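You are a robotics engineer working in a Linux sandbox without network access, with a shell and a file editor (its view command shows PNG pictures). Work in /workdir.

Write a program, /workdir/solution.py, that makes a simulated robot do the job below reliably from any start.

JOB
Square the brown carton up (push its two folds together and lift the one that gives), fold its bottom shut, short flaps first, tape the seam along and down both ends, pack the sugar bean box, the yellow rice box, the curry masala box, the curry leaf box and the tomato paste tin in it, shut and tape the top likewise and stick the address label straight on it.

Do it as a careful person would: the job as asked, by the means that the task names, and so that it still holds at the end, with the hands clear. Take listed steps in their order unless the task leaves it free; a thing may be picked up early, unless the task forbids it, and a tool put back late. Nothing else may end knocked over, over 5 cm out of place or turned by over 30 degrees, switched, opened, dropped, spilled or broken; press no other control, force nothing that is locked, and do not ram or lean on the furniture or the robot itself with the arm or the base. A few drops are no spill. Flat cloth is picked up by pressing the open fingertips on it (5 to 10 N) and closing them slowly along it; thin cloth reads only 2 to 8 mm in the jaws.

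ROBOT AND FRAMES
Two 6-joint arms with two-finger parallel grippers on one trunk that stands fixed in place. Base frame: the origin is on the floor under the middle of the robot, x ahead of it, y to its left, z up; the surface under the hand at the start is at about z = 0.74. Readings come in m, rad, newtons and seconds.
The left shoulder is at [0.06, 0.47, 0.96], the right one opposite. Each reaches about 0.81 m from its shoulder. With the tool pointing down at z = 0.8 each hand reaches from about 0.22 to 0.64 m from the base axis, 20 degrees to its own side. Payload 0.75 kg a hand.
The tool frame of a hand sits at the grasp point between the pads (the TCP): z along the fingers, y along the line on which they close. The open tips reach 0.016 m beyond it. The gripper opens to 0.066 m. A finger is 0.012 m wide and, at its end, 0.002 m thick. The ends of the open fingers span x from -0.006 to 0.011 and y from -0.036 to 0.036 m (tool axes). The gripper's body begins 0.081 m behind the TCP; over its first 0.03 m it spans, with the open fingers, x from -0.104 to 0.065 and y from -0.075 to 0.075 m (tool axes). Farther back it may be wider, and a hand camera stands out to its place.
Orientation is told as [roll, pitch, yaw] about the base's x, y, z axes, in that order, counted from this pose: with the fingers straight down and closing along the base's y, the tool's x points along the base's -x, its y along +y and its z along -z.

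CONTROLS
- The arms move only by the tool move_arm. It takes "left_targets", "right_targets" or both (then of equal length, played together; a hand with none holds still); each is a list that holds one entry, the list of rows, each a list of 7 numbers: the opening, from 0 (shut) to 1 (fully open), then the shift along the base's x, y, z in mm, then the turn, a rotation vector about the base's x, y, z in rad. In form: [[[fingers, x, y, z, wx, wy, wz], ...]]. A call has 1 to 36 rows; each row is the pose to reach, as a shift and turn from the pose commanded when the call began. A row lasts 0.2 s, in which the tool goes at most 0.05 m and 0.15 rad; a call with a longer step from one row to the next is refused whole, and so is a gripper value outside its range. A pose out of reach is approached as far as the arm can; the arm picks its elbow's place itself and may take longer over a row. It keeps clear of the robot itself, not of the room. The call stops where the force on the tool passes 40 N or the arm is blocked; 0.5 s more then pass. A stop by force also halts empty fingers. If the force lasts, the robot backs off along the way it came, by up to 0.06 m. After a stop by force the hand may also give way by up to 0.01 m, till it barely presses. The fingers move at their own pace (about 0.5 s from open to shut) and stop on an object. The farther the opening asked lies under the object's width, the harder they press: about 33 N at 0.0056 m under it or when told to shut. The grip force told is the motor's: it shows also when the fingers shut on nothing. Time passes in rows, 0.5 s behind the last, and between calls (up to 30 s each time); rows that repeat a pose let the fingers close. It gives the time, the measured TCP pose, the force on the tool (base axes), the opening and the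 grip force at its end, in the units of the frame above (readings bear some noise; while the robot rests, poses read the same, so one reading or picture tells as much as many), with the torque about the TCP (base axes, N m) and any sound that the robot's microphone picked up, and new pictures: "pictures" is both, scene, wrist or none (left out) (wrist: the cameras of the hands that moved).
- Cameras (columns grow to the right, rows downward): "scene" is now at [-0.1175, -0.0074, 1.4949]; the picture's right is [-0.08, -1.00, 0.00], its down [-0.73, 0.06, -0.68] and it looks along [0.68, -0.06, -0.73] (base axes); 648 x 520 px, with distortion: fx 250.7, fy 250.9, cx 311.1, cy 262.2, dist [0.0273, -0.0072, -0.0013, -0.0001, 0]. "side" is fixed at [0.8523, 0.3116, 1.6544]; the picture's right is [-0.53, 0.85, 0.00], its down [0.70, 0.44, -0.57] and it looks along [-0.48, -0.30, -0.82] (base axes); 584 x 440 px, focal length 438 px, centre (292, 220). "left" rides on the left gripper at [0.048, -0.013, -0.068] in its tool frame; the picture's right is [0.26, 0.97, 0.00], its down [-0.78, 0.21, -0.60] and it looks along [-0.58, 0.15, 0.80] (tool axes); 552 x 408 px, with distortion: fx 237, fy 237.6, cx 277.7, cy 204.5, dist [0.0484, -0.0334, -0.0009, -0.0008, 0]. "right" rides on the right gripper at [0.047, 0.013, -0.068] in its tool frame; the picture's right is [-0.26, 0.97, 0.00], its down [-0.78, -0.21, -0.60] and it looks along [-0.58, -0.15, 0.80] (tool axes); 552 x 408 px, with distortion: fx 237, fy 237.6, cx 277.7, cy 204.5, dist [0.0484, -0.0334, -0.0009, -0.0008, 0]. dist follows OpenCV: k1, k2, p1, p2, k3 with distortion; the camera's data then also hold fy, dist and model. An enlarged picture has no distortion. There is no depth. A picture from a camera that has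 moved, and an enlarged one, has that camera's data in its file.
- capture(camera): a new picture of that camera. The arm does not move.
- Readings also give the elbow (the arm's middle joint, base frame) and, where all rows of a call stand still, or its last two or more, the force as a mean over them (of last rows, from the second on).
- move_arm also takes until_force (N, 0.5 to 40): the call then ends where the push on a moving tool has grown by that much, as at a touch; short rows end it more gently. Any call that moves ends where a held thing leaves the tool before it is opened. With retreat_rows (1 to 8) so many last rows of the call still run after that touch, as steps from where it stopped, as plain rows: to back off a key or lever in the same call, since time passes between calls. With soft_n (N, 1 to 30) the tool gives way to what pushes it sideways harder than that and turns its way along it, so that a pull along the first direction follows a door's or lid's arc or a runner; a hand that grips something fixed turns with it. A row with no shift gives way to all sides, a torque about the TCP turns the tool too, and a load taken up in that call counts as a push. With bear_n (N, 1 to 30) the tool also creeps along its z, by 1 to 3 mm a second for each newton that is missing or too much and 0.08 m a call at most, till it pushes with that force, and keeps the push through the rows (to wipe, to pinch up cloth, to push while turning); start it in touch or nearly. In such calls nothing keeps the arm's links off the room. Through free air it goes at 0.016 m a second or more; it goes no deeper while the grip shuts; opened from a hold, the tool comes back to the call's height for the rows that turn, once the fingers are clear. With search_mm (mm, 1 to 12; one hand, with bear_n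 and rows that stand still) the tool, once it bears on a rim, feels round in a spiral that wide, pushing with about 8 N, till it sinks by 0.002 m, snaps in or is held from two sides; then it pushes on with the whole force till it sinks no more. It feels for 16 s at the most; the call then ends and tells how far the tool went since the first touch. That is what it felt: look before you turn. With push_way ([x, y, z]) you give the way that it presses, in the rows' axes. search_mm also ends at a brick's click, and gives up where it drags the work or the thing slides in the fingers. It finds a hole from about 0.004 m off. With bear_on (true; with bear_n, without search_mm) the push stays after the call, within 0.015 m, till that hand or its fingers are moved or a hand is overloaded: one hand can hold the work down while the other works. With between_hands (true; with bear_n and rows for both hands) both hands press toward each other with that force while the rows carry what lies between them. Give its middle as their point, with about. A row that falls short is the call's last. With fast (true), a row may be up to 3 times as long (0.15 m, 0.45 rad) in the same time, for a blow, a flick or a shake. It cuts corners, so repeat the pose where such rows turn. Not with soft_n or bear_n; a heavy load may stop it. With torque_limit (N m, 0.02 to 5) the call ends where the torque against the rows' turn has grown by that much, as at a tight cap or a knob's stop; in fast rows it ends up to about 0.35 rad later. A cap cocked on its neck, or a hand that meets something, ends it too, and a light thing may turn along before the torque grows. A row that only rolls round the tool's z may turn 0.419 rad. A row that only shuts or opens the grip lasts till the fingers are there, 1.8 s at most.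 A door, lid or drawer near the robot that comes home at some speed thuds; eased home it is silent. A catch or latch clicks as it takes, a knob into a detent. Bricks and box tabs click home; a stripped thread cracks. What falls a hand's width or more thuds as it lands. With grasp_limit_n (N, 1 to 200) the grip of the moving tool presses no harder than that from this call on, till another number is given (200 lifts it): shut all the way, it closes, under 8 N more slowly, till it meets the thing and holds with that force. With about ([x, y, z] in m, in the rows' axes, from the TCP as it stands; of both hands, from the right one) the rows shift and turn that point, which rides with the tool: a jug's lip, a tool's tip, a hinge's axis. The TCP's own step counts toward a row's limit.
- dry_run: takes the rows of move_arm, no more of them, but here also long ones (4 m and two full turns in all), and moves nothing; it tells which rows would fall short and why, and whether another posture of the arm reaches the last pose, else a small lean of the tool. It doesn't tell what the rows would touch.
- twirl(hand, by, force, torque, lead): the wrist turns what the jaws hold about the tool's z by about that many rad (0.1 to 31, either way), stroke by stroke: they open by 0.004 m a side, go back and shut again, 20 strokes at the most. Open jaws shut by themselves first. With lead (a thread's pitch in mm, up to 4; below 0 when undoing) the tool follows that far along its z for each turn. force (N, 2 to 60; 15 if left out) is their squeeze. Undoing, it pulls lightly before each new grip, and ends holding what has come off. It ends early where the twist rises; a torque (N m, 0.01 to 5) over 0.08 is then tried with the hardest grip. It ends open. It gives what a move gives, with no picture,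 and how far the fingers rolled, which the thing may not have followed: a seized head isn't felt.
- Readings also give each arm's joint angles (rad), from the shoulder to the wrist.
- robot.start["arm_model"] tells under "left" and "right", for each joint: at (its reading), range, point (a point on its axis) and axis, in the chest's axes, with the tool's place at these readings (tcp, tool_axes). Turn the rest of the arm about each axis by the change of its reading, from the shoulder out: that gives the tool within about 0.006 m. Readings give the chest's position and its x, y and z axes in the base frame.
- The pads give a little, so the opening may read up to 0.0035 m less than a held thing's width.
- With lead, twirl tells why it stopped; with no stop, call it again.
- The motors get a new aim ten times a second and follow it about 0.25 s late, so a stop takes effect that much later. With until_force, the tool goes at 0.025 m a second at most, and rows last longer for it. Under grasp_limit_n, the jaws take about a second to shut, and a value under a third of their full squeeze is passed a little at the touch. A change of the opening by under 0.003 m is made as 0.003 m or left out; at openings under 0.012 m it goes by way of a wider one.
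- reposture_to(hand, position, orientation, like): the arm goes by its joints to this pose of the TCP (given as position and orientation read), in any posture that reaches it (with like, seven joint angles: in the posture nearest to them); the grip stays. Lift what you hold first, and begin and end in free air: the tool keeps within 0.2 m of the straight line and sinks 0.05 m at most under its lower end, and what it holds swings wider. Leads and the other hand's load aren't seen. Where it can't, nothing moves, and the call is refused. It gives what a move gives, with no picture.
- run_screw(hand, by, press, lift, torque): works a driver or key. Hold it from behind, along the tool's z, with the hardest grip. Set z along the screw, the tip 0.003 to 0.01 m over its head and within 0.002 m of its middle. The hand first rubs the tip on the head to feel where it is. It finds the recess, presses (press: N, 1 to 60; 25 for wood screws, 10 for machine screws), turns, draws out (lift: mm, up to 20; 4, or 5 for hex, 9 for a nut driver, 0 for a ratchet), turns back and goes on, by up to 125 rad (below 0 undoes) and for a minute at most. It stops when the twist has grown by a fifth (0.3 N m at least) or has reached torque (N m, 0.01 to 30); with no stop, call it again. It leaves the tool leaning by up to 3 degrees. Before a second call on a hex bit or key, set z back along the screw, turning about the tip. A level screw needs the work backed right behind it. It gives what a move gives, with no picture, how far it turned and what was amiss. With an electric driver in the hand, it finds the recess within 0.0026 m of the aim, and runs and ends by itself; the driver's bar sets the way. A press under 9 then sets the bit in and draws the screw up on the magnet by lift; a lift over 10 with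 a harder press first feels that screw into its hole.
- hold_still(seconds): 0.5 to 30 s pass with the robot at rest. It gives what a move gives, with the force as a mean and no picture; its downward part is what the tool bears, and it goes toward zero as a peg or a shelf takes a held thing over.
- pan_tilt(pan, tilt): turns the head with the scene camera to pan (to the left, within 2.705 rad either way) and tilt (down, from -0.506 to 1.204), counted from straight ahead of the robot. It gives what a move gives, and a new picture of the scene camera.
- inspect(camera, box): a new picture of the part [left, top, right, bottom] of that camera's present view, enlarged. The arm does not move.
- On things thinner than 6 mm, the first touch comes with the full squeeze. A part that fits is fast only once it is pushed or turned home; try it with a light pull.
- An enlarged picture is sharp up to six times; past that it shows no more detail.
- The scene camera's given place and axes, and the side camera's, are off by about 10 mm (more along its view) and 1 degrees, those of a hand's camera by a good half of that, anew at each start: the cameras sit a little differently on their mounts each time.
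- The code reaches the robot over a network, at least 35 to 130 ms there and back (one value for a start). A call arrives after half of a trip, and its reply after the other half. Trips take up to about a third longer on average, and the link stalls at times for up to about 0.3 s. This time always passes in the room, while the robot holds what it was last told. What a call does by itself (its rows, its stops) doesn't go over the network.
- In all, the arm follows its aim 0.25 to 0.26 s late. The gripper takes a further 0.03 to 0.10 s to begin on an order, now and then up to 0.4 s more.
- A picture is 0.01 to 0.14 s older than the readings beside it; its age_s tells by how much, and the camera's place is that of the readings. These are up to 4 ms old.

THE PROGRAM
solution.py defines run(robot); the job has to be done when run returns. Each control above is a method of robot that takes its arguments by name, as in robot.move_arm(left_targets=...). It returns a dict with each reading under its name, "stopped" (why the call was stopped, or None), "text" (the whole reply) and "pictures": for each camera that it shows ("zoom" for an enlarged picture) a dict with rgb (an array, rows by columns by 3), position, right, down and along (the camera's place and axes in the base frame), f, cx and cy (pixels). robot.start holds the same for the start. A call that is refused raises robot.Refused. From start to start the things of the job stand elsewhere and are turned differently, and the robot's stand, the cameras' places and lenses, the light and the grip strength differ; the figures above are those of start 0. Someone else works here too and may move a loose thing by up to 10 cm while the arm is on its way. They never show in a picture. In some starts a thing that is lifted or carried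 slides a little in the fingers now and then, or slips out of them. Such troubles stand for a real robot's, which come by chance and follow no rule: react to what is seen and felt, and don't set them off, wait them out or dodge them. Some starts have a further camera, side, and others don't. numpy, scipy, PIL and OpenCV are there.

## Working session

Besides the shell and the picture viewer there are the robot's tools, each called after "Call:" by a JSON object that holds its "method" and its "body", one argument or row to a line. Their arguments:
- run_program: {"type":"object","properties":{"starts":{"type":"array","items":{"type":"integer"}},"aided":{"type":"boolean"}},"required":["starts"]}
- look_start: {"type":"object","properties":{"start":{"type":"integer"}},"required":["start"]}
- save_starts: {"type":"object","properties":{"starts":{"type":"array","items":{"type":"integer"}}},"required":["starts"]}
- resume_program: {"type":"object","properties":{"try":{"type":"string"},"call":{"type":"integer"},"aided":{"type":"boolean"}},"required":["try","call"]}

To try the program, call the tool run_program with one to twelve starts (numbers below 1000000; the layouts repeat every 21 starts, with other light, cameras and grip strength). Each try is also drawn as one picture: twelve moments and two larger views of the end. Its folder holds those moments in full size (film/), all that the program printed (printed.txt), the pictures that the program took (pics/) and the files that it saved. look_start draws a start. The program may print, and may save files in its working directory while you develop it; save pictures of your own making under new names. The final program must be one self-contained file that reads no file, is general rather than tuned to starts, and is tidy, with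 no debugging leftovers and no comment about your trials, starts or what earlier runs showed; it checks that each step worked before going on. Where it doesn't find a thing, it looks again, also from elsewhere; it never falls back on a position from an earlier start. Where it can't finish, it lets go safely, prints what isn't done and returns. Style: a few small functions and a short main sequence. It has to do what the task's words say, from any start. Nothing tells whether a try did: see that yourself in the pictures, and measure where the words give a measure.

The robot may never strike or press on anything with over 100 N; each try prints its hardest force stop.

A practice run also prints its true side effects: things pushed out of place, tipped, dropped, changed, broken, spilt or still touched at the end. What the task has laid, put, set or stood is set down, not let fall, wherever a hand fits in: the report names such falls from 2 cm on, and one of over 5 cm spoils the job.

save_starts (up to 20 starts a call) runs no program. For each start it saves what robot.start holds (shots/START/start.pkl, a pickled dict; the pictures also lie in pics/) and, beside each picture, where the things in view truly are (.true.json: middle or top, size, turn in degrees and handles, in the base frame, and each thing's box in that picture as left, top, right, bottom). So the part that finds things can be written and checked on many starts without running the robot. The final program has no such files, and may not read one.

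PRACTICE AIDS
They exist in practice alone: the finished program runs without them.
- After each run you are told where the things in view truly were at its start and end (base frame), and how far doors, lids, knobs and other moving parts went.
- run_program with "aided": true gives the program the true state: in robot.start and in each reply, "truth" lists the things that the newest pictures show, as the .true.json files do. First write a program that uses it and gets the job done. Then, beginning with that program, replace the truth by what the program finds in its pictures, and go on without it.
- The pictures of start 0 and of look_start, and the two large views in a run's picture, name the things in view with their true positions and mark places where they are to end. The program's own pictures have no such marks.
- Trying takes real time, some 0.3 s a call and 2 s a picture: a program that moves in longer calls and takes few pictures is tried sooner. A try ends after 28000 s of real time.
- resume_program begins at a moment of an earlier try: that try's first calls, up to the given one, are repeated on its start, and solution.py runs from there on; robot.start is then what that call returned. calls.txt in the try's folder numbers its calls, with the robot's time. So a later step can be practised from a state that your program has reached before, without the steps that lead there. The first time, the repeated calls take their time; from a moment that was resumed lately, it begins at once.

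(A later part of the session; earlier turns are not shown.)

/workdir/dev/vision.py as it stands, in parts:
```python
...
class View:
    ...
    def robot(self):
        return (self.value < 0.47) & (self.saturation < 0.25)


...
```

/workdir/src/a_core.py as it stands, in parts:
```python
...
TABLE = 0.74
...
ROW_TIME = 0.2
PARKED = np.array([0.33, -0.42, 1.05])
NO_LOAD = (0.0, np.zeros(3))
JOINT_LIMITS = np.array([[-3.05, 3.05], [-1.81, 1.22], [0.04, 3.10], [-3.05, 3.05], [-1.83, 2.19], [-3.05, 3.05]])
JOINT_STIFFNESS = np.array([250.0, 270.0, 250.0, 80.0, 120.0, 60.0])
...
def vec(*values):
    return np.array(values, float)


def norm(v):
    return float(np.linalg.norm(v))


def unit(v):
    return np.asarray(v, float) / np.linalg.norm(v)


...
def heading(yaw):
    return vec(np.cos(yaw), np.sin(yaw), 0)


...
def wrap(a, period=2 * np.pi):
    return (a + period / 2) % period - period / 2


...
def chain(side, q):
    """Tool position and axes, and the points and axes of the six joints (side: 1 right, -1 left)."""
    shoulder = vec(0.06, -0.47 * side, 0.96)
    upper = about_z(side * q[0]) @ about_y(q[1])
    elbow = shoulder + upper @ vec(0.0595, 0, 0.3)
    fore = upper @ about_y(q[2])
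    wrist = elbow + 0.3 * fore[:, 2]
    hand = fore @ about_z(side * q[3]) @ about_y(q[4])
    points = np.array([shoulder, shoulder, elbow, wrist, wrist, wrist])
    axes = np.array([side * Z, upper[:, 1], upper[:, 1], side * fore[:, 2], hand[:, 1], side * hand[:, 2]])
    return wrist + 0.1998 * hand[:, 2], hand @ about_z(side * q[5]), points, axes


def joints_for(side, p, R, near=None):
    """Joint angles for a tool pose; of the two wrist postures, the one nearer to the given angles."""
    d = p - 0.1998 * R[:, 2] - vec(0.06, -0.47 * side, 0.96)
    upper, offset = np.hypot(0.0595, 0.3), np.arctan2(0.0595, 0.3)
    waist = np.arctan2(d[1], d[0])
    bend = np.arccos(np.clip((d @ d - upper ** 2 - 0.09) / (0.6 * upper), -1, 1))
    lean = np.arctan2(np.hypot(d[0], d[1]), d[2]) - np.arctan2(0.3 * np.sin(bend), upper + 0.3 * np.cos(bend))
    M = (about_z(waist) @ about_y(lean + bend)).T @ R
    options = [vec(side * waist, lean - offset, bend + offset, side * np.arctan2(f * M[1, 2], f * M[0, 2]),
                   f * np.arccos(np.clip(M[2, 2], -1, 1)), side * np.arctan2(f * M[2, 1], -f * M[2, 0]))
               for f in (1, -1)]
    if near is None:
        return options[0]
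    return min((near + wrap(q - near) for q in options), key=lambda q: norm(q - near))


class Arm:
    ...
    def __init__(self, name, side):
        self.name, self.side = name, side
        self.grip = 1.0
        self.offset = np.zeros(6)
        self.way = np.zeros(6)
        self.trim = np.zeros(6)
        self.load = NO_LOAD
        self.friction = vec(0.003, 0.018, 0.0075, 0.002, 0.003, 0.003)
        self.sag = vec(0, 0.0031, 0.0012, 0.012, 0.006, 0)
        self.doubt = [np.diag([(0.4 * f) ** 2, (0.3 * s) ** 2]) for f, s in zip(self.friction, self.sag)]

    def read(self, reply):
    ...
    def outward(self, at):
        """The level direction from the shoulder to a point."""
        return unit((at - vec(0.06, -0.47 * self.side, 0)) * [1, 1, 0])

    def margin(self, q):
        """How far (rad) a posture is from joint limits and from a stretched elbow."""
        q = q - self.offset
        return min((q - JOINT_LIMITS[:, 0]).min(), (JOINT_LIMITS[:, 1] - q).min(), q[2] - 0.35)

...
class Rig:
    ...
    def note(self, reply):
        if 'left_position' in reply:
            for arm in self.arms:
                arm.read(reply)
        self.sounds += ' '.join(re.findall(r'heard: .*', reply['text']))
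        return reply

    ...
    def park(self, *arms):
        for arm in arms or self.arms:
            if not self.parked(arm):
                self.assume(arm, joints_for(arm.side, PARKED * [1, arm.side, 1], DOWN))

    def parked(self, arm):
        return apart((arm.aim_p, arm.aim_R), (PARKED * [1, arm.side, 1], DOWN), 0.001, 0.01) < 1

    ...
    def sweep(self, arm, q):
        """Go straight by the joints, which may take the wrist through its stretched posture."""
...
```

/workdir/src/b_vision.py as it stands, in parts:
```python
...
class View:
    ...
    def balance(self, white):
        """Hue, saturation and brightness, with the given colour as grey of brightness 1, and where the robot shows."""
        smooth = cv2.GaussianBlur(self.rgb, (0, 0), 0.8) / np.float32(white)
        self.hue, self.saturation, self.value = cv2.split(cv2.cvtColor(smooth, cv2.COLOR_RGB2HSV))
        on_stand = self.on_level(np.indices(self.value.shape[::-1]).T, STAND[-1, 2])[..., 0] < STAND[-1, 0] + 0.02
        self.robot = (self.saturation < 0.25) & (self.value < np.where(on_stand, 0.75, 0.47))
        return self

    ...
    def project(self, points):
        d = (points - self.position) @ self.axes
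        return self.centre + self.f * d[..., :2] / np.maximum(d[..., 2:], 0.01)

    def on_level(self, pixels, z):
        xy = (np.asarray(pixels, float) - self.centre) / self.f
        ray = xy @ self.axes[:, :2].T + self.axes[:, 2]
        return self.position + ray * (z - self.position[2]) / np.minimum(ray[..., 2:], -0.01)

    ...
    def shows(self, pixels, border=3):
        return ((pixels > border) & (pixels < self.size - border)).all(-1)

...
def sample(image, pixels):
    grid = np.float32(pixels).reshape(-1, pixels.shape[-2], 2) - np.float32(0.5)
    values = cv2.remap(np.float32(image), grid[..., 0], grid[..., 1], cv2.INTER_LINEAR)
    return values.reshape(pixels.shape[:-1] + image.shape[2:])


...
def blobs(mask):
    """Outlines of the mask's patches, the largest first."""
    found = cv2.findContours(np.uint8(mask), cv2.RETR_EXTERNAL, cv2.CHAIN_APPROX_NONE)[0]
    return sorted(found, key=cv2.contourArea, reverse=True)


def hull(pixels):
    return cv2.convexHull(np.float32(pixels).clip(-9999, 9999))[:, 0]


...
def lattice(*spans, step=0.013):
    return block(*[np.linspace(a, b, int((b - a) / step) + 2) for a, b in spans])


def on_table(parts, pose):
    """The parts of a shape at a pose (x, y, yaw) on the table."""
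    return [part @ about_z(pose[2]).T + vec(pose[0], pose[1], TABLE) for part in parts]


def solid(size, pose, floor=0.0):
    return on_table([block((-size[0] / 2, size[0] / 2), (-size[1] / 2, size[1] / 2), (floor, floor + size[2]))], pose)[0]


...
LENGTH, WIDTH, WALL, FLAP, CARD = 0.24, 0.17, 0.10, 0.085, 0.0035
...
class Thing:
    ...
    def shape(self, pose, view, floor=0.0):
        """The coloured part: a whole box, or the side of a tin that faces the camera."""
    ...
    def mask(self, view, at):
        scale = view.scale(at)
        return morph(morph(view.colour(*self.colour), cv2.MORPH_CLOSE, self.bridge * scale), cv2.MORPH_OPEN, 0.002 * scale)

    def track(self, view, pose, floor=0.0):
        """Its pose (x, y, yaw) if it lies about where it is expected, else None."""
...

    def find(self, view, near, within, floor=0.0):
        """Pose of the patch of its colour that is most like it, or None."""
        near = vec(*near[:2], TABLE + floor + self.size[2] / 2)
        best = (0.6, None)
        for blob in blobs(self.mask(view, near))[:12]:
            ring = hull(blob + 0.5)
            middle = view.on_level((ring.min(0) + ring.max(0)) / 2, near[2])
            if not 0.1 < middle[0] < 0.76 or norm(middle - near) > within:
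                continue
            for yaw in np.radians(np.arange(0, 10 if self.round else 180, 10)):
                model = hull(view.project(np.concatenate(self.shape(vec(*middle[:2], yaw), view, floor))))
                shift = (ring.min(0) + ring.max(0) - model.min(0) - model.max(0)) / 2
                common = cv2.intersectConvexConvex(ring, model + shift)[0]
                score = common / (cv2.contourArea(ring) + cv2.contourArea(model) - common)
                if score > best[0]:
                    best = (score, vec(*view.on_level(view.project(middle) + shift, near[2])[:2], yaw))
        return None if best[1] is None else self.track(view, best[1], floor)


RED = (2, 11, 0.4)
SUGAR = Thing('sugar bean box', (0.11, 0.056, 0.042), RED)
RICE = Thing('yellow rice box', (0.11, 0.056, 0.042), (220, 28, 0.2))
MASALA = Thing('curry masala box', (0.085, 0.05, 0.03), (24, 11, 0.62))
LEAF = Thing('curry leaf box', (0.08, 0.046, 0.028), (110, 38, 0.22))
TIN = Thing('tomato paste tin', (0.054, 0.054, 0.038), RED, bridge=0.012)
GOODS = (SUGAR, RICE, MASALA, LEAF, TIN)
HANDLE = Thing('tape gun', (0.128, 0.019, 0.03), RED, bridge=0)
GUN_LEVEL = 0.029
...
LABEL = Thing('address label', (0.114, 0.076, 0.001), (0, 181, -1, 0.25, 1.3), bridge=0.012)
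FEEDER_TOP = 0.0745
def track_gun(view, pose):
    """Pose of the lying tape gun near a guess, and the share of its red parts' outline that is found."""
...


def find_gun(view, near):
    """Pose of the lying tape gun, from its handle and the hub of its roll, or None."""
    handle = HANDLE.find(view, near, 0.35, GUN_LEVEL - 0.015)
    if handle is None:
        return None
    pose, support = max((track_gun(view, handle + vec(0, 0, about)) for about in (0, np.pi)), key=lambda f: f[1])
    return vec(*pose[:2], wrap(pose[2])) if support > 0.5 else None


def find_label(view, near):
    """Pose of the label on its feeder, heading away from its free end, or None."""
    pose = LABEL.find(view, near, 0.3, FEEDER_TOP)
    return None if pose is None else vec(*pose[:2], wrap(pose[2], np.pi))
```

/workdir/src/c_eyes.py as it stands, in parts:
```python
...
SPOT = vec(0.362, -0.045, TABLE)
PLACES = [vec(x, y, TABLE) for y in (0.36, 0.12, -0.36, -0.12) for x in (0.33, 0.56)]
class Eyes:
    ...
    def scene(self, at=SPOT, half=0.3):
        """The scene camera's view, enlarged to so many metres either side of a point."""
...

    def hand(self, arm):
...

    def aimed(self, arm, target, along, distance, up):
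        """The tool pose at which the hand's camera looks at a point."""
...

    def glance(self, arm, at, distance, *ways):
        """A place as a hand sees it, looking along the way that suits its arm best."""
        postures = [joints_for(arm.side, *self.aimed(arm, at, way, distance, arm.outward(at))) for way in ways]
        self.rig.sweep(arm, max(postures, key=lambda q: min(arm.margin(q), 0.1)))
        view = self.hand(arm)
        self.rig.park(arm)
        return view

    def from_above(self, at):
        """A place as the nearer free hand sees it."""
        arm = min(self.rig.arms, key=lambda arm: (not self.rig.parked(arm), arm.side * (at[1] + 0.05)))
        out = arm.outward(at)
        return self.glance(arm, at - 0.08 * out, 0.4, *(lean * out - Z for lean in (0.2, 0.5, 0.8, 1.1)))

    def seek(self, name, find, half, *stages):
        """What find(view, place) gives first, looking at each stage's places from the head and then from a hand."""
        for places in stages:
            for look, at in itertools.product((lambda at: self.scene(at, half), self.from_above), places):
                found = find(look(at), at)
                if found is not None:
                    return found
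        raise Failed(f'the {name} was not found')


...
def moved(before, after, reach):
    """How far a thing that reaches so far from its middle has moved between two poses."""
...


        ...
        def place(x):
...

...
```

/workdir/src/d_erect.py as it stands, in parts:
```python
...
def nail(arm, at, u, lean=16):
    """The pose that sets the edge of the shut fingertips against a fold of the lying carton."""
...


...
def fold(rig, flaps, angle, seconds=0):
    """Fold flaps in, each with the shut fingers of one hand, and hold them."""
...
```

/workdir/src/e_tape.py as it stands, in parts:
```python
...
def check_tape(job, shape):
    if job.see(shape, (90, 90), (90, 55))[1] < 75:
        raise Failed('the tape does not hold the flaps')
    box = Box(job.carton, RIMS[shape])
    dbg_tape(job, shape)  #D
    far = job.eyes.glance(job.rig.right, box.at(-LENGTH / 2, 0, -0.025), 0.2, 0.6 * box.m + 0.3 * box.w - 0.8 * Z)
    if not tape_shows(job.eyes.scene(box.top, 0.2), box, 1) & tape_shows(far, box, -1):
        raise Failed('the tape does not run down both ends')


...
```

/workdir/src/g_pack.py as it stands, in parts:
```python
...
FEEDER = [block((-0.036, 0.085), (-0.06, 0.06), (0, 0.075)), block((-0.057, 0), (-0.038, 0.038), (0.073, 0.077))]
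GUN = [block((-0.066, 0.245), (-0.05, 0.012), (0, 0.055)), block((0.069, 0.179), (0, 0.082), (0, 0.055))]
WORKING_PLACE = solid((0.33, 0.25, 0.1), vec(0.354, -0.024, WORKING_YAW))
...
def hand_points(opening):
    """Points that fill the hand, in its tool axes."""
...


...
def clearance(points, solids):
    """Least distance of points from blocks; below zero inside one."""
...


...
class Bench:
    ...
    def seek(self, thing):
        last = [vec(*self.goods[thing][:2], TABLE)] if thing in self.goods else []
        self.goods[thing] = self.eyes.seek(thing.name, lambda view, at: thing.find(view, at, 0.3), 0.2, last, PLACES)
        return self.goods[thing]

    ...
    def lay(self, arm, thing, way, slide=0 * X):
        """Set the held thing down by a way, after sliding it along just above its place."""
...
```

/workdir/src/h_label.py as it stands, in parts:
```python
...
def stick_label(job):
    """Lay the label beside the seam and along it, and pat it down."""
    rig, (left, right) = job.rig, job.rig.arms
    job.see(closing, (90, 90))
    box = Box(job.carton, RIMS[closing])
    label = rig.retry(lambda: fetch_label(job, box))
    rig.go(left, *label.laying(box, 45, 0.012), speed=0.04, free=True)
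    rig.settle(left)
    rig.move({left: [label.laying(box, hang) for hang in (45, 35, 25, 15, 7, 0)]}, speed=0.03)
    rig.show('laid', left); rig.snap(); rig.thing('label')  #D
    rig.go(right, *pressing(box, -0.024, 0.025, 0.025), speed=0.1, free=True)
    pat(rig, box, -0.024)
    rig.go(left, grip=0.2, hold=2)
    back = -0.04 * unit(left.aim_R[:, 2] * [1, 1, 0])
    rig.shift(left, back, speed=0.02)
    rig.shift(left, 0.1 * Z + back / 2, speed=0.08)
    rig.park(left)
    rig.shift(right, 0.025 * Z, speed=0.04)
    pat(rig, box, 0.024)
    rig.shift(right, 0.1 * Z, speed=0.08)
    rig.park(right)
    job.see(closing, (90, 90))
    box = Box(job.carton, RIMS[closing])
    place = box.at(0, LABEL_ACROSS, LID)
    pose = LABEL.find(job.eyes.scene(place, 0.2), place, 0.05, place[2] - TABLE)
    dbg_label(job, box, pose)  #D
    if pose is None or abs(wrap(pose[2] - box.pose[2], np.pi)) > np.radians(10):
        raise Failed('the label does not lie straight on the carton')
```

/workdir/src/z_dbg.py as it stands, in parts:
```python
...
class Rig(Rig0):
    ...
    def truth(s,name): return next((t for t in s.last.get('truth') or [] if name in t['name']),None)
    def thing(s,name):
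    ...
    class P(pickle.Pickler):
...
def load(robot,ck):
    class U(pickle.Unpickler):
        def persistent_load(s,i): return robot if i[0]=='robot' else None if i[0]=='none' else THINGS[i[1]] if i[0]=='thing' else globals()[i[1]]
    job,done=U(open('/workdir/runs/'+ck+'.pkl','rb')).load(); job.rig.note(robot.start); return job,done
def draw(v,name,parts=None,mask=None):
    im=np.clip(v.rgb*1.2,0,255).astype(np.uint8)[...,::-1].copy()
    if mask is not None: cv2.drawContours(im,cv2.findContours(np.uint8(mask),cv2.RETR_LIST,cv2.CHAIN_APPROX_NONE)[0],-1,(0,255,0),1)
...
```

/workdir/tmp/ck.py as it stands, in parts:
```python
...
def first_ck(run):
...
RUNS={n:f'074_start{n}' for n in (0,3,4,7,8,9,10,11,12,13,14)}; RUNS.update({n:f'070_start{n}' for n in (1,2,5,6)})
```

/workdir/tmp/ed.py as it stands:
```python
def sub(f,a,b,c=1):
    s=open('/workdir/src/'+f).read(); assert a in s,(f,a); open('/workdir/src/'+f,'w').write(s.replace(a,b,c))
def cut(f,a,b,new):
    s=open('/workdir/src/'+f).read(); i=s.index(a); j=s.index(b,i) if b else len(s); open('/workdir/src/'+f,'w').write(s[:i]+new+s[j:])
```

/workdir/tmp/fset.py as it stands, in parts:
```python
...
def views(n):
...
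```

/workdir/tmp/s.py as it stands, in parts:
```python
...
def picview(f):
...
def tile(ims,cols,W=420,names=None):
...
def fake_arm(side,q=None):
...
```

```bash
cd /workdir; python3 - <<'E'
exec(open('tmp/ed.py').read())
cut('b_vision.py','    def find(self, view, near, within, floor=0.0):',"RED = (2, 11, 0.4)",'''    def has_top(self, view, pose):
        """Whether its top shows where it should: the bare lid of a tin, or a box's white stripe."""
        length, width, height = self.size
        pixels = view.project(on_table([lattice((-0.35 * length, 0.35 * length), (-0.35 * width, 0.35 * width),
                                                (height, height), step=0.004)], pose)[0])
        bare = (sample(view.saturation, pixels) < 0.3) & view.shows(pixels)
        return bare.mean() > 0.9 if self.round else np.mean(bare & (sample(view.value, pixels) > 1)) > 0.1

    def candidates(self, view, near, within, floor=0.0):
        """Poses of the patches of its colour that have its outline, the likeliest first."""
        near = vec(*near[:2], TABLE + floor + self.size[2] / 2)
        found = []
        for blob in blobs(self.mask(view, near))[:12]:
            ring = hull(blob + 0.5)
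            middle = view.on_level((ring.min(0) + ring.max(0)) / 2, near[2])
            if not 0.1 < middle[0] < 0.76 or norm(middle - near) > within or not view.shows(ring, 1).all():
                continue
            likeness = []
            for yaw in np.radians(np.arange(0, 10 if self.round else 180, 10)):
                model = hull(view.project(np.concatenate(self.shape(vec(*middle[:2], yaw), view, floor))))
                shift = (ring.min(0) + ring.max(0) - model.min(0) - model.max(0)) / 2
                common = cv2.intersectConvexConvex(ring, model + shift)[0]
                likeness.append((common / (cv2.contourArea(ring) + cv2.contourArea(model) - common),
                                 *view.on_level(view.project(middle) + shift, near[2])[:2], yaw))
            found.append(max(likeness))
        poses = (self.track(view, vec(*pose), floor) for score, *pose in sorted(found, reverse=True)
                 if score > (0.45 if self.round else 0.6))
        return (pose for pose in poses if pose is not None)

    def find(self, view, near):
        """Its pose on the table, or None."""
        return next((pose for pose in self.candidates(view, near, 0.35) if self.has_top(view, pose)), None)


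''')
cut('b_vision.py','    handle = HANDLE.find(view, near, 0.35, GUN_LEVEL - 0.015)','def find_label','''    for handle in HANDLE.candidates(view, near, 0.35, GUN_LEVEL - 0.015):
        pose, support = max((track_gun(view, handle + vec(0, 0, about)) for about in (0, np.pi)), key=lambda f: f[1])
        if support > 0.5:
            return vec(*pose[:2], wrap(pose[2]))
    return None


''')
sub('b_vision.py',"pose = LABEL.find(view, near, 0.3, FEEDER_TOP)","pose = next(LABEL.candidates(view, near, 0.3, FEEDER_TOP), None)")
sub('h_label.py',"pose = LABEL.find(job.eyes.scene(place, 0.2), place, 0.05, place[2] - TABLE)","pose = next(LABEL.candidates(job.eyes.scene(place, 0.2), place, 0.05, place[2] - TABLE), None)")
sub('g_pack.py',"lambda view, at: thing.find(view, at, 0.3), 0.2, last","thing.find, 0.25, last")
sub('a_core.py',"JOINT_LIMITS = np.array([[-3.05, 3.05], [-1.81","JOINT_LIMITS = np.array([[-1.2, 1.7], [-1.81")
sub('c_eyes.py',"for lean in (0.2, 0.5, 0.8, 1.1)))","for lean in (0.2, 0.5, 0.8, 1.1, -0.1, -0.4)))")
E
cat > tmp/t3.py <<'E'
exec(open('/workdir/tmp/fset.py').read())
j=first_ck('075_start16'); e=j.eyes
for at in PLACES+[vec(.25,.48,TABLE),vec(.23,-.13,TABLE),vec(.23,-.4,TABLE),vec(.68,.2,TABLE),vec(.22,.3,TABLE),SPOT]:
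    arm=j.rig.right if at[1]<-.05 else j.rig.left; out=arm.outward(at); a=at-.08*out; r=[]
    for lean in (0.2, 0.5, 0.8, 1.1, -0.1, -0.4):
        p,R=e.aimed(arm,a,lean*out-Z,.4,arm.outward(a)); q=joints_for(arm.side,p,R); w=chain(arm.side,q)[2][3]
        r.append(f'{arm.margin(q):.2f} q0={q[0]:.1f} w={w[0]:.2f},{w[2]:.2f}')
    print(at[:2],' | '.join(r))
E
python3 tmp/t3.py
```

```text
[0.33 0.36] 0.11 q0=0.4 w=0.06,1.18 | -1.57 q0=-2.8 w=-0.04,1.11 | -1.56 q0=-2.8 w=-0.10,1.04 | -1.56 q0=-2.8 w=-0.14,0.97 | 0.17 q0=0.4 w=0.19,1.23 | 0.17 q0=0.4 w=0.32,1.23
[0.56 0.36] 0.17 q0=0.2 w=0.28,1.18 | 0.16 q0=0.2 w=0.17,1.11 | -0.02 q0=0.2 w=0.10,1.04 | -0.20 q0=0.4 w=0.06,0.97 | 0.17 q0=0.2 w=0.41,1.23 | 0.17 q0=0.2 w=0.55,1.23
[0.33 0.12] 0.17 q0=0.9 w=0.15,1.18 | 0.16 q0=0.9 w=0.09,1.11 | -1.04 q0=-2.2 w=0.04,1.04 | -1.04 q0=-2.2 w=0.02,0.97 | 0.17 q0=0.9 w=0.24,1.23 | 0.17 q0=0.9 w=0.32,1.23
[0.56 0.12] 0.17 q0=0.6 w=0.32,1.18 | -0.03 q0=0.6 w=0.23,1.11 | -0.04 q0=0.6 w=0.18,1.04 | -0.04 q0=0.6 w=0.14,0.97 | 0.17 q0=0.6 w=0.44,1.23 | -0.15 q0=0.6 w=0.51,1.21
[ 0.33 -0.36] 0.46 q0=-0.0 w=0.06,1.18 | -1.54 q0=-2.7 w=-0.04,1.11 | -1.54 q0=-2.8 w=-0.11,1.04 | -1.54 q0=-2.8 w=-0.14,0.97 | 0.10 q0=0.4 w=0.19,1.23 | 0.09 q0=0.4 w=0.32,1.23
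[ 0.56 -0.36] 0.10 q0=0.2 w=0.28,1.18 | 0.14 q0=0.2 w=0.17,1.11 | 0.05 q0=0.2 w=0.10,1.04 | -0.72 q0=-1.9 w=0.06,0.97 | 0.09 q0=0.2 w=0.41,1.23 | 0.09 q0=0.2 w=0.55,1.23
[ 0.33 -0.12] 0.10 q0=0.9 w=0.15,1.18 | 0.13 q0=0.9 w=0.09,1.11 | -0.99 q0=-2.2 w=0.04,1.04 | -1.01 q0=-2.2 w=0.02,0.97 | 0.09 q0=0.9 w=0.24,1.23 | 0.09 q0=0.9 w=0.32,1.23
[ 0.56 -0.12] 0.09 q0=0.6 w=0.32,1.18 | 0.02 q0=0.6 w=0.23,1.11 | -0.03 q0=0.6 w=0.18,1.04 | -0.04 q0=0.6 w=0.14,0.97 | 0.09 q0=0.6 w=0.44,1.23 | -0.15 q0=0.6 w=0.51,1.21
[0.25 0.48] -1.38 q0=3.1 w=-0.04,1.18 | -1.38 q0=3.1 w=-0.15,1.11 | -1.38 q0=3.1 w=-0.22,1.04 | -1.38 q0=3.1 w=-0.26,0.97 | 0.17 q0=-0.0 w=0.10,1.23 | 0.17 q0=-0.1 w=0.24,1.23
[ 0.23 -0.13] 0.10 q0=1.1 w=0.10,1.18 | -0.79 q0=-2.0 w=0.05,1.11 | -0.82 q0=-2.0 w=0.02,1.04 | -0.82 q0=-2.0 w=0.00,0.97 | 0.09 q0=1.1 w=0.16,1.23 | 0.09 q0=1.1 w=0.22,1.23
[ 0.23 -0.4 ] -1.54 q0=-2.7 w=-0.04,1.18 | -1.54 q0=-2.7 w=-0.14,1.11 | -1.54 q0=-2.7 w=-0.20,1.04 | -1.54 q0=-2.7 w=-0.24,0.97 | 0.11 q0=0.4 w=0.09,1.23 | 0.09 q0=0.4 w=0.22,1.23
[0.68 0.2 ] 0.17 q0=0.4 w=0.42,1.18 | -0.03 q0=0.4 w=0.32,1.11 | -0.04 q0=0.4 w=0.25,1.04 | -0.05 q0=0.4 w=0.21,0.97 | 0.17 q0=0.4 w=0.54,1.23 | -0.15 q0=0.4 w=0.58,1.18
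[0.22 0.3 ] -1.14 q0=-2.3 w=0.02,1.18 | -1.14 q0=-2.3 w=-0.05,1.11 | -1.14 q0=-2.3 w=-0.10,1.04 | -1.14 q0=-2.3 w=-0.13,0.97 | 0.17 q0=0.8 w=0.12,1.23 | 0.17 q0=0.8 w=0.21,1.23
[ 0.362 -0.045] 0.17 q0=1.0 w=0.22,1.18 | -0.02 q0=1.0 w=0.16,1.11 | -0.04 q0=1.0 w=0.12,1.04 | -0.04 q0=1.0 w=0.10,0.97 | 0.17 q0=1.0 w=0.29,1.23 | -0.15 q0=1.0 w=0.34,1.21
```

```bash
cd /workdir; python3 - <<'E'
exec(open('tmp/ed.py').read())
cut('c_eyes.py','    def glance(','    def seek(','''    def glance(self, arm, at, along, distance):
        """A place as a hand sees it."""
        self.rig.sweep(arm, joints_for(arm.side, *self.aimed(arm, at, along, distance, arm.outward(at))))
        view = self.hand(arm)
        self.rig.park(arm)
        return view

    def from_above(self, at):
        """A place as the nearer free hand sees it, beyond its fingers."""
        arm = min(self.rig.arms, key=lambda arm: (not self.rig.parked(arm), arm.side * (at[1] + 0.05)))
        out = arm.outward(at)
        lean = np.interp((at - arm.shoulder) @ out, (0.2, 0.5), (-0.35, 0.2))
        return self.glance(arm, at - 0.08 * out, lean * out - Z, 0.4)

''')
sub('e_tape.py',"box.at(-LENGTH / 2, 0, -0.025), 0.2, 0.6 * box.m + 0.3 * box.w - 0.8 * Z)","box.at(-LENGTH / 2, 0, -0.025), 0.6 * box.m + 0.3 * box.w - 0.8 * Z, 0.2)")
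sub('a_core.py',"return unit((at - vec(0.06, -0.47 * self.side, 0)) * [1, 1, 0])","return unit((at - self.shoulder) * [1, 1, 0])")
sub('a_core.py',"        self.name, self.side = name, side\n","        self.name, self.side, self.shoulder = name, side, SHOULDER * [1, side, 1]\n")
sub('a_core.py',"    shoulder = vec(0.06, -0.47 * side, 0.96)\n","    shoulder = SHOULDER * [1, side, 1]\n")
sub('a_core.py',"- vec(0.06, -0.47 * side, 0.96)","- SHOULDER * [1, side, 1]")
sub('a_core.py',"PARKED = np.array([0.33, -0.42, 1.05])","SHOULDER, PARKED = np.array([[0.06, -0.47, 0.96], [0.33, -0.42, 1.05]])")
sub('z_dbg.py',"job.rig.note(robot.start); return job,done","job.rig.note(robot.start)\n    for a in job.rig.arms: a.shoulder=SHOULDER*[1,a.side,1]\n    return job,done")
E
cat >> tmp/ck.py <<'E'
_l=loadck
def loadck(ck):
    j=_l(ck)
    for a in j.rig.arms: a.shoulder=SHOULDER*[1,a.side,1]
    return j
E
cat > tmp/t2.py <<'E'
exec(open('/workdir/tmp/fset.py').read())
from multiprocessing import Pool
def one(n):
    T,vs=views(n); run=RUNS[n]; j=first_ck(run); rows=[]
    if j:
        for f in sorted(glob.glob(f'runs/{run}/pics/*_left.png')+glob.glob(f'runs/{run}/pics/*_right.png')):
            k=int(f.split('/')[-1][:3])
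            if 4<k<64: vs.append((f,picview(f).balance(j.eyes.white[f.split('_')[-1][:-4]])))
    for f,v in vs:
        at=v.on_level(v.size/2,TABLE)
        for th in GOODS:
            p=th.find(v,at); t=vec(*T[th.name]['centre'])
            vis=v.shows(v.project(solid(th.size,vec(*t[:2],np.radians(T[th.name]['yaw']))))).all() and norm(t-at)<.33
            rows.append((th.name[:11],n,f.split('/')[-1][:-4],None if p is None else norm(p[:2]-t[:2]),vis,p))
    return rows
rows=sum(Pool(2).map(one,range(20)),[])
for th in GOODS:
    R=[r for r in rows if r[0]==th.name[:11]]
    for z in (1,0):
        Q=[r for r in R if ('zoom' in r[2])==z]
        print(th.name,'zoom' if z else 'hand','visible',sum(r[4] for r in Q),'found',sum(r[3] is not None for r in Q),'missed',[(r[1],r[2][:3]) for r in Q if r[4] and r[3] is None] if z else '','BAD',[(r[1],r[2],round(r[3],2)) for r in Q if r[3] and r[3]>(.045 if z else .09)])
E
time python3 tmp/t2.py
```

```text
sugar bean box zoom visible 70 found 71 missed [(6, '073'), (6, '074'), (6, '075')] BAD []
sugar bean box hand visible 95 found 34 missed  BAD []
yellow rice box zoom visible 62 found 59 missed [(2, '070'), (2, '071'), (2, '072')] BAD []
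yellow rice box hand visible 3 found 5 missed  BAD []
curry masala box zoom visible 76 found 72 missed [(13, '004'), (13, '064'), (15, '004'), (15, '064'), (16, '004'), (16, '064')] BAD []
curry masala box hand visible 180 found 86 missed  BAD []
curry leaf box zoom visible 80 found 81 missed [(4, '076'), (7, '072')] BAD []
curry leaf box hand visible 97 found 55 missed  BAD []
tomato paste tin zoom visible 39 found 42 missed [(16, '003'), (16, '068'), (17, '003'), (17, '070'), (17, '080'), (17, '082')] BAD []
tomato paste tin hand visible 161 found 118 missed  BAD []
real	0m34.957s
user	1m2.744s
sys	0m2.284s
```

```bash
cd /workdir; cat > tmp/t4.py <<'E'
exec(open('/workdir/tmp/fset.py').read())
ims=[];names=[]
for th,n,k in ((SUGAR,6,'073'),(RICE,2,'070'),(MASALA,13,'064'),(MASALA,15,'064'),(MASALA,16,'064'),(LEAF,4,'076'),(LEAF,7,'072'),(TIN,17,'080')):
    T,vs=views(n); v=[v for f,v in vs if k+'_zoom' in f][0]; at=v.on_level(v.size/2,TABLE); im=bgr(v)
    cv2.drawContours(im,blobs(th.mask(v,at)),-1,(0,255,0),1); ims.append(im); names.append(f'{th.name} {n} {k}')
    print(names[-1],list(th.candidates(v,at,.35)))
tile(ims,4,400,names)
E
python3 tmp/t4.py
```

```text
sugar bean box 6 073 []
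yellow rice box 2 070 []
curry masala box 13 064 []
curry masala box 15 064 []
curry masala box 16 064 []
curry leaf box 4 076 []
curry leaf box 7 072 []
tomato paste tin 17 080 []
```

View /workdir/tmp/m.png

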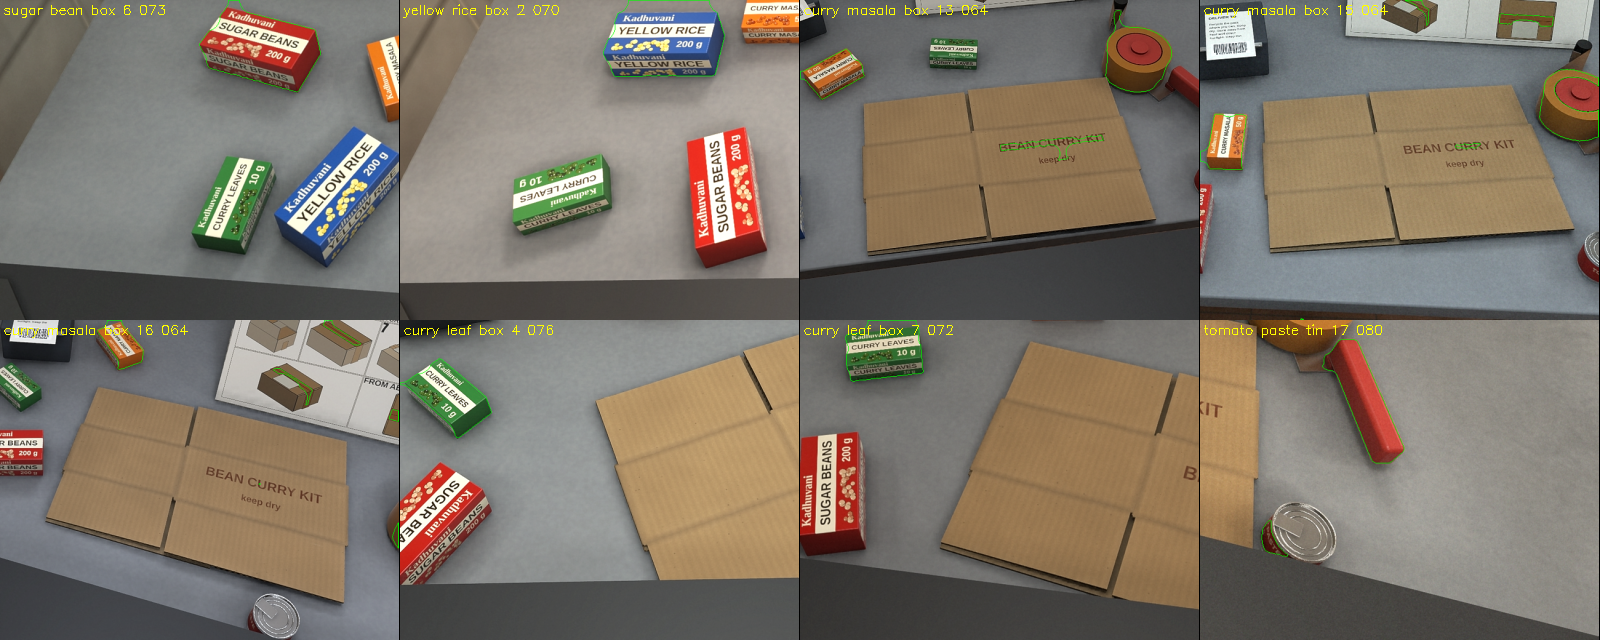

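```bash
cd /workdir; cat > tmp/lay.py <<'E'
exec(open('/workdir/tmp/fset.py').read())
def layout(n):
    T=truth(n); j=first_ck(RUNS[n]); goods={th:vec(*T[th.name]['centre'][:2],np.radians(T[th.name]['yaw'])) for th in GOODS}
    if j: gun,label=j.gun.pose,j.bench.label
    else: gun,label=vec(.476-.085*np.cos(.26),-.277-.085*np.sin(.26)-.006,.26),vec(.606,.322,.37)
    return T['flat'],gun,label,goods
def plan_image(items,pts=(),name=''):
    im=np.full((300,480,3),255,np.uint8); P=lambda p:np.int32(np.stack([(0.6-p[...,1])*400,(0.8-p[...,0])*400],-1))
    for parts,col in items:
        for part in parts: cv2.polylines(im,[cv2.convexHull(P(part))],1,col,1)
    for q,col in pts:
        for p in P(q): im[np.clip(p[1],0,299),np.clip(p[0],0,479)]=col
    cv2.putText(im,name,(3,14),0,.45,(0,0,0),1); return im
E
cat > tmp/t5.py <<'E'
exec(open('/workdir/tmp/lay.py').read())
L,R=fake_arm(-1),fake_arm(1)
def sweep_points():
    poses=[nail(arm,vec(arm.side*(.205+out),-.02,up),X,lean) for arm,out,up,lean in ((R,.012,0,16),(L,.012,0,16),(L,-.017,.003,23),(L,-.045,.016,33))]
    pts=np.concatenate([p+hand_points(0)@Rm.T for p,Rm in poses]); return pts[pts[:,2]<.09]
HP=sweep_points(); print(len(HP))
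SHEET=lattice((-.205,.205),(-.137,.137),(.005,.005),step=.03)
ims=[]
for n in range(20):
    pose,gun,label,goods=layout(n)
    fixed=np.array([*on_table(FEEDER,label),*on_table(GUN,gun)])
    def need(goal):
        return np.concatenate(on_table([HP],goal)+[on_table([SHEET],pose+t*(goal-pose))[0] for t in ((.25,.5,.75,1) if (goal!=pose).any() else ())])
    def cost(goal):
        pts=need(goal); 
        way=[th for th,p in goods.items() if clearance(pts,solid(th.size,p)[None])<.004]
        room=min(clearance(pts,fixed),.012)
        u=heading(goal[2]); fold=[(goal[0]+s*.205*u[0]) for s in (1,-1)]
        far=max(on_table([SHEET],goal)[0][:,0]); far0=max(on_table([SHEET],pose)[0][:,0])
        c=sum(2 if th.round else 1 for th in way)-300*room+100*max(.35-fold[0],0)+50*max(.3-fold[1],0)+100*max(far-max(far0,.53),0)+4*moved(pose,goal,.2)+.2*(goal!=pose).any()
        return c,way,room
    goal=min((pose+vec(dx,dy,np.radians(a))/[100,100,1] for dx in range(-4,9,2) for dy in range(-4,13,2) for a in range(-15,16,5)),key=lambda g:cost(g)[0])
    c,way,room=cost(goal); print(n,pose[:2],np.degrees(pose[2]).round(),'move',(goal-pose)[:2],np.degrees(goal-pose)[2].round(),[t.name for t in way],round(room,3),'unmoved',[t.name[:9] for t in cost(pose)[1]],round(cost(pose)[2],3))
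    ims.append(plan_image([(fixed,(0,0,0)),([solid(t.size,p) for t,p in goods.items()],(255,0,0)),(on_table([SHEET],pose),(180,180,180)),(on_table([SHEET],goal),(0,128,255)),([WORKING_PLACE],(0,200,0))],[(on_table([HP[HP[:,2]<.06]],goal)[0],(0,0,255))],str(n)))
cv2.imwrite('tmp/m.png',np.vstack([np.hstack(ims[i:i+4]) for i in range(0,20,4)]))
E
time python3 tmp/t5.py
```

```text
1504
0 [ 0.364 -0.113] -81.0 move [-0.04  0.06] 0.0 ['sugar bean box'] 0.01 unmoved ['sugar bea'] 0.002
1 [0.426 0.04 ] -90.0 move [-0.04  0.02] -5.0 ['sugar bean box'] 0.012 unmoved ['sugar bea'] 0.004
2 [ 0.375 -0.095] -81.0 move [0.   0.04] -15.0 [] 0.012 unmoved ['sugar bea'] 0.007
3 [ 0.316 -0.025] -85.0 move [0.06 0.02] -10.0 [] 0.008 unmoved ['sugar bea'] 0.007
4 [ 0.368 -0.105] -70.0 move [0.04 0.08] -15.0 [] 0.007 unmoved [] -0.017
5 [0.464 0.001] -81.0 move [-0.04 -0.04] -15.0 ['sugar bean box'] 0.012 unmoved ['sugar bea'] 0.007
6 [ 0.378 -0.138] -84.0 move [0.   0.02] -10.0 [] 0.012 unmoved ['yellow ri'] 0.012
7 [ 0.346 -0.058] -100.0 move [0.02 0.06] 5.0 [] 0.012 unmoved ['tomato pa'] 0.012
8 [ 0.404 -0.013] -80.0 move [-0.02  0.04] -10.0 ['curry masala box'] 0.012 unmoved ['sugar bea'] -0.013
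9 [ 0.49  -0.067] -96.0 move [-0.04  0.06] -5.0 ['sugar bean box'] 0.008 unmoved [] -0.026
10 [ 0.323 -0.049] -99.0 move [0.04 0.04] 10.0 ['sugar bean box'] 0.012 unmoved [] 0.012
11 [ 0.376 -0.01 ] -90.0 move [0.   0.04] 0.0 [] 0.012 unmoved [] 0.006
12 [ 0.406 -0.057] -75.0 move [-0.04  0.02] -10.0 ['sugar bean box'] 0.012 unmoved ['sugar bea'] -0.011
13 [ 0.379 -0.129] -91.0 move [-0.04  0.06] 5.0 ['yellow rice box'] 0.012 unmoved ['yellow ri'] 0.007
14 [0.424 0.023] -92.0 move [0. 0.] 0.0 ['sugar bean box'] 0.012 unmoved ['sugar bea'] 0.012
15 [ 0.51  -0.124] -83.0 move [-0.04  0.04] -15.0 ['curry masala box'] 0.009 unmoved [] 0.003
16 [ 0.425 -0.013] -91.0 move [0.   0.12] 0.0 ['sugar bean box', 'curry leaf box'] 0.012 unmoved ['sugar bea'] -0.011
17 [ 0.342 -0.011] -91.0 move [0.02 0.12] 10.0 ['sugar bean box', 'curry leaf box'] 0.012 unmoved ['sugar bea'] 0.009
18 [ 0.456 -0.016] -78.0 move [0.  0.1] -15.0 ['sugar bean box', 'yellow rice box', 'curry masala box'] 0.012 unmoved [] -0.026
19 [0.426 0.008] -94.0 move [0. 0.] 0.0 [] 0.012 unmoved [] 0.012
real	0m20.150s
user	0m20.199s
sys	0m0.058s
```

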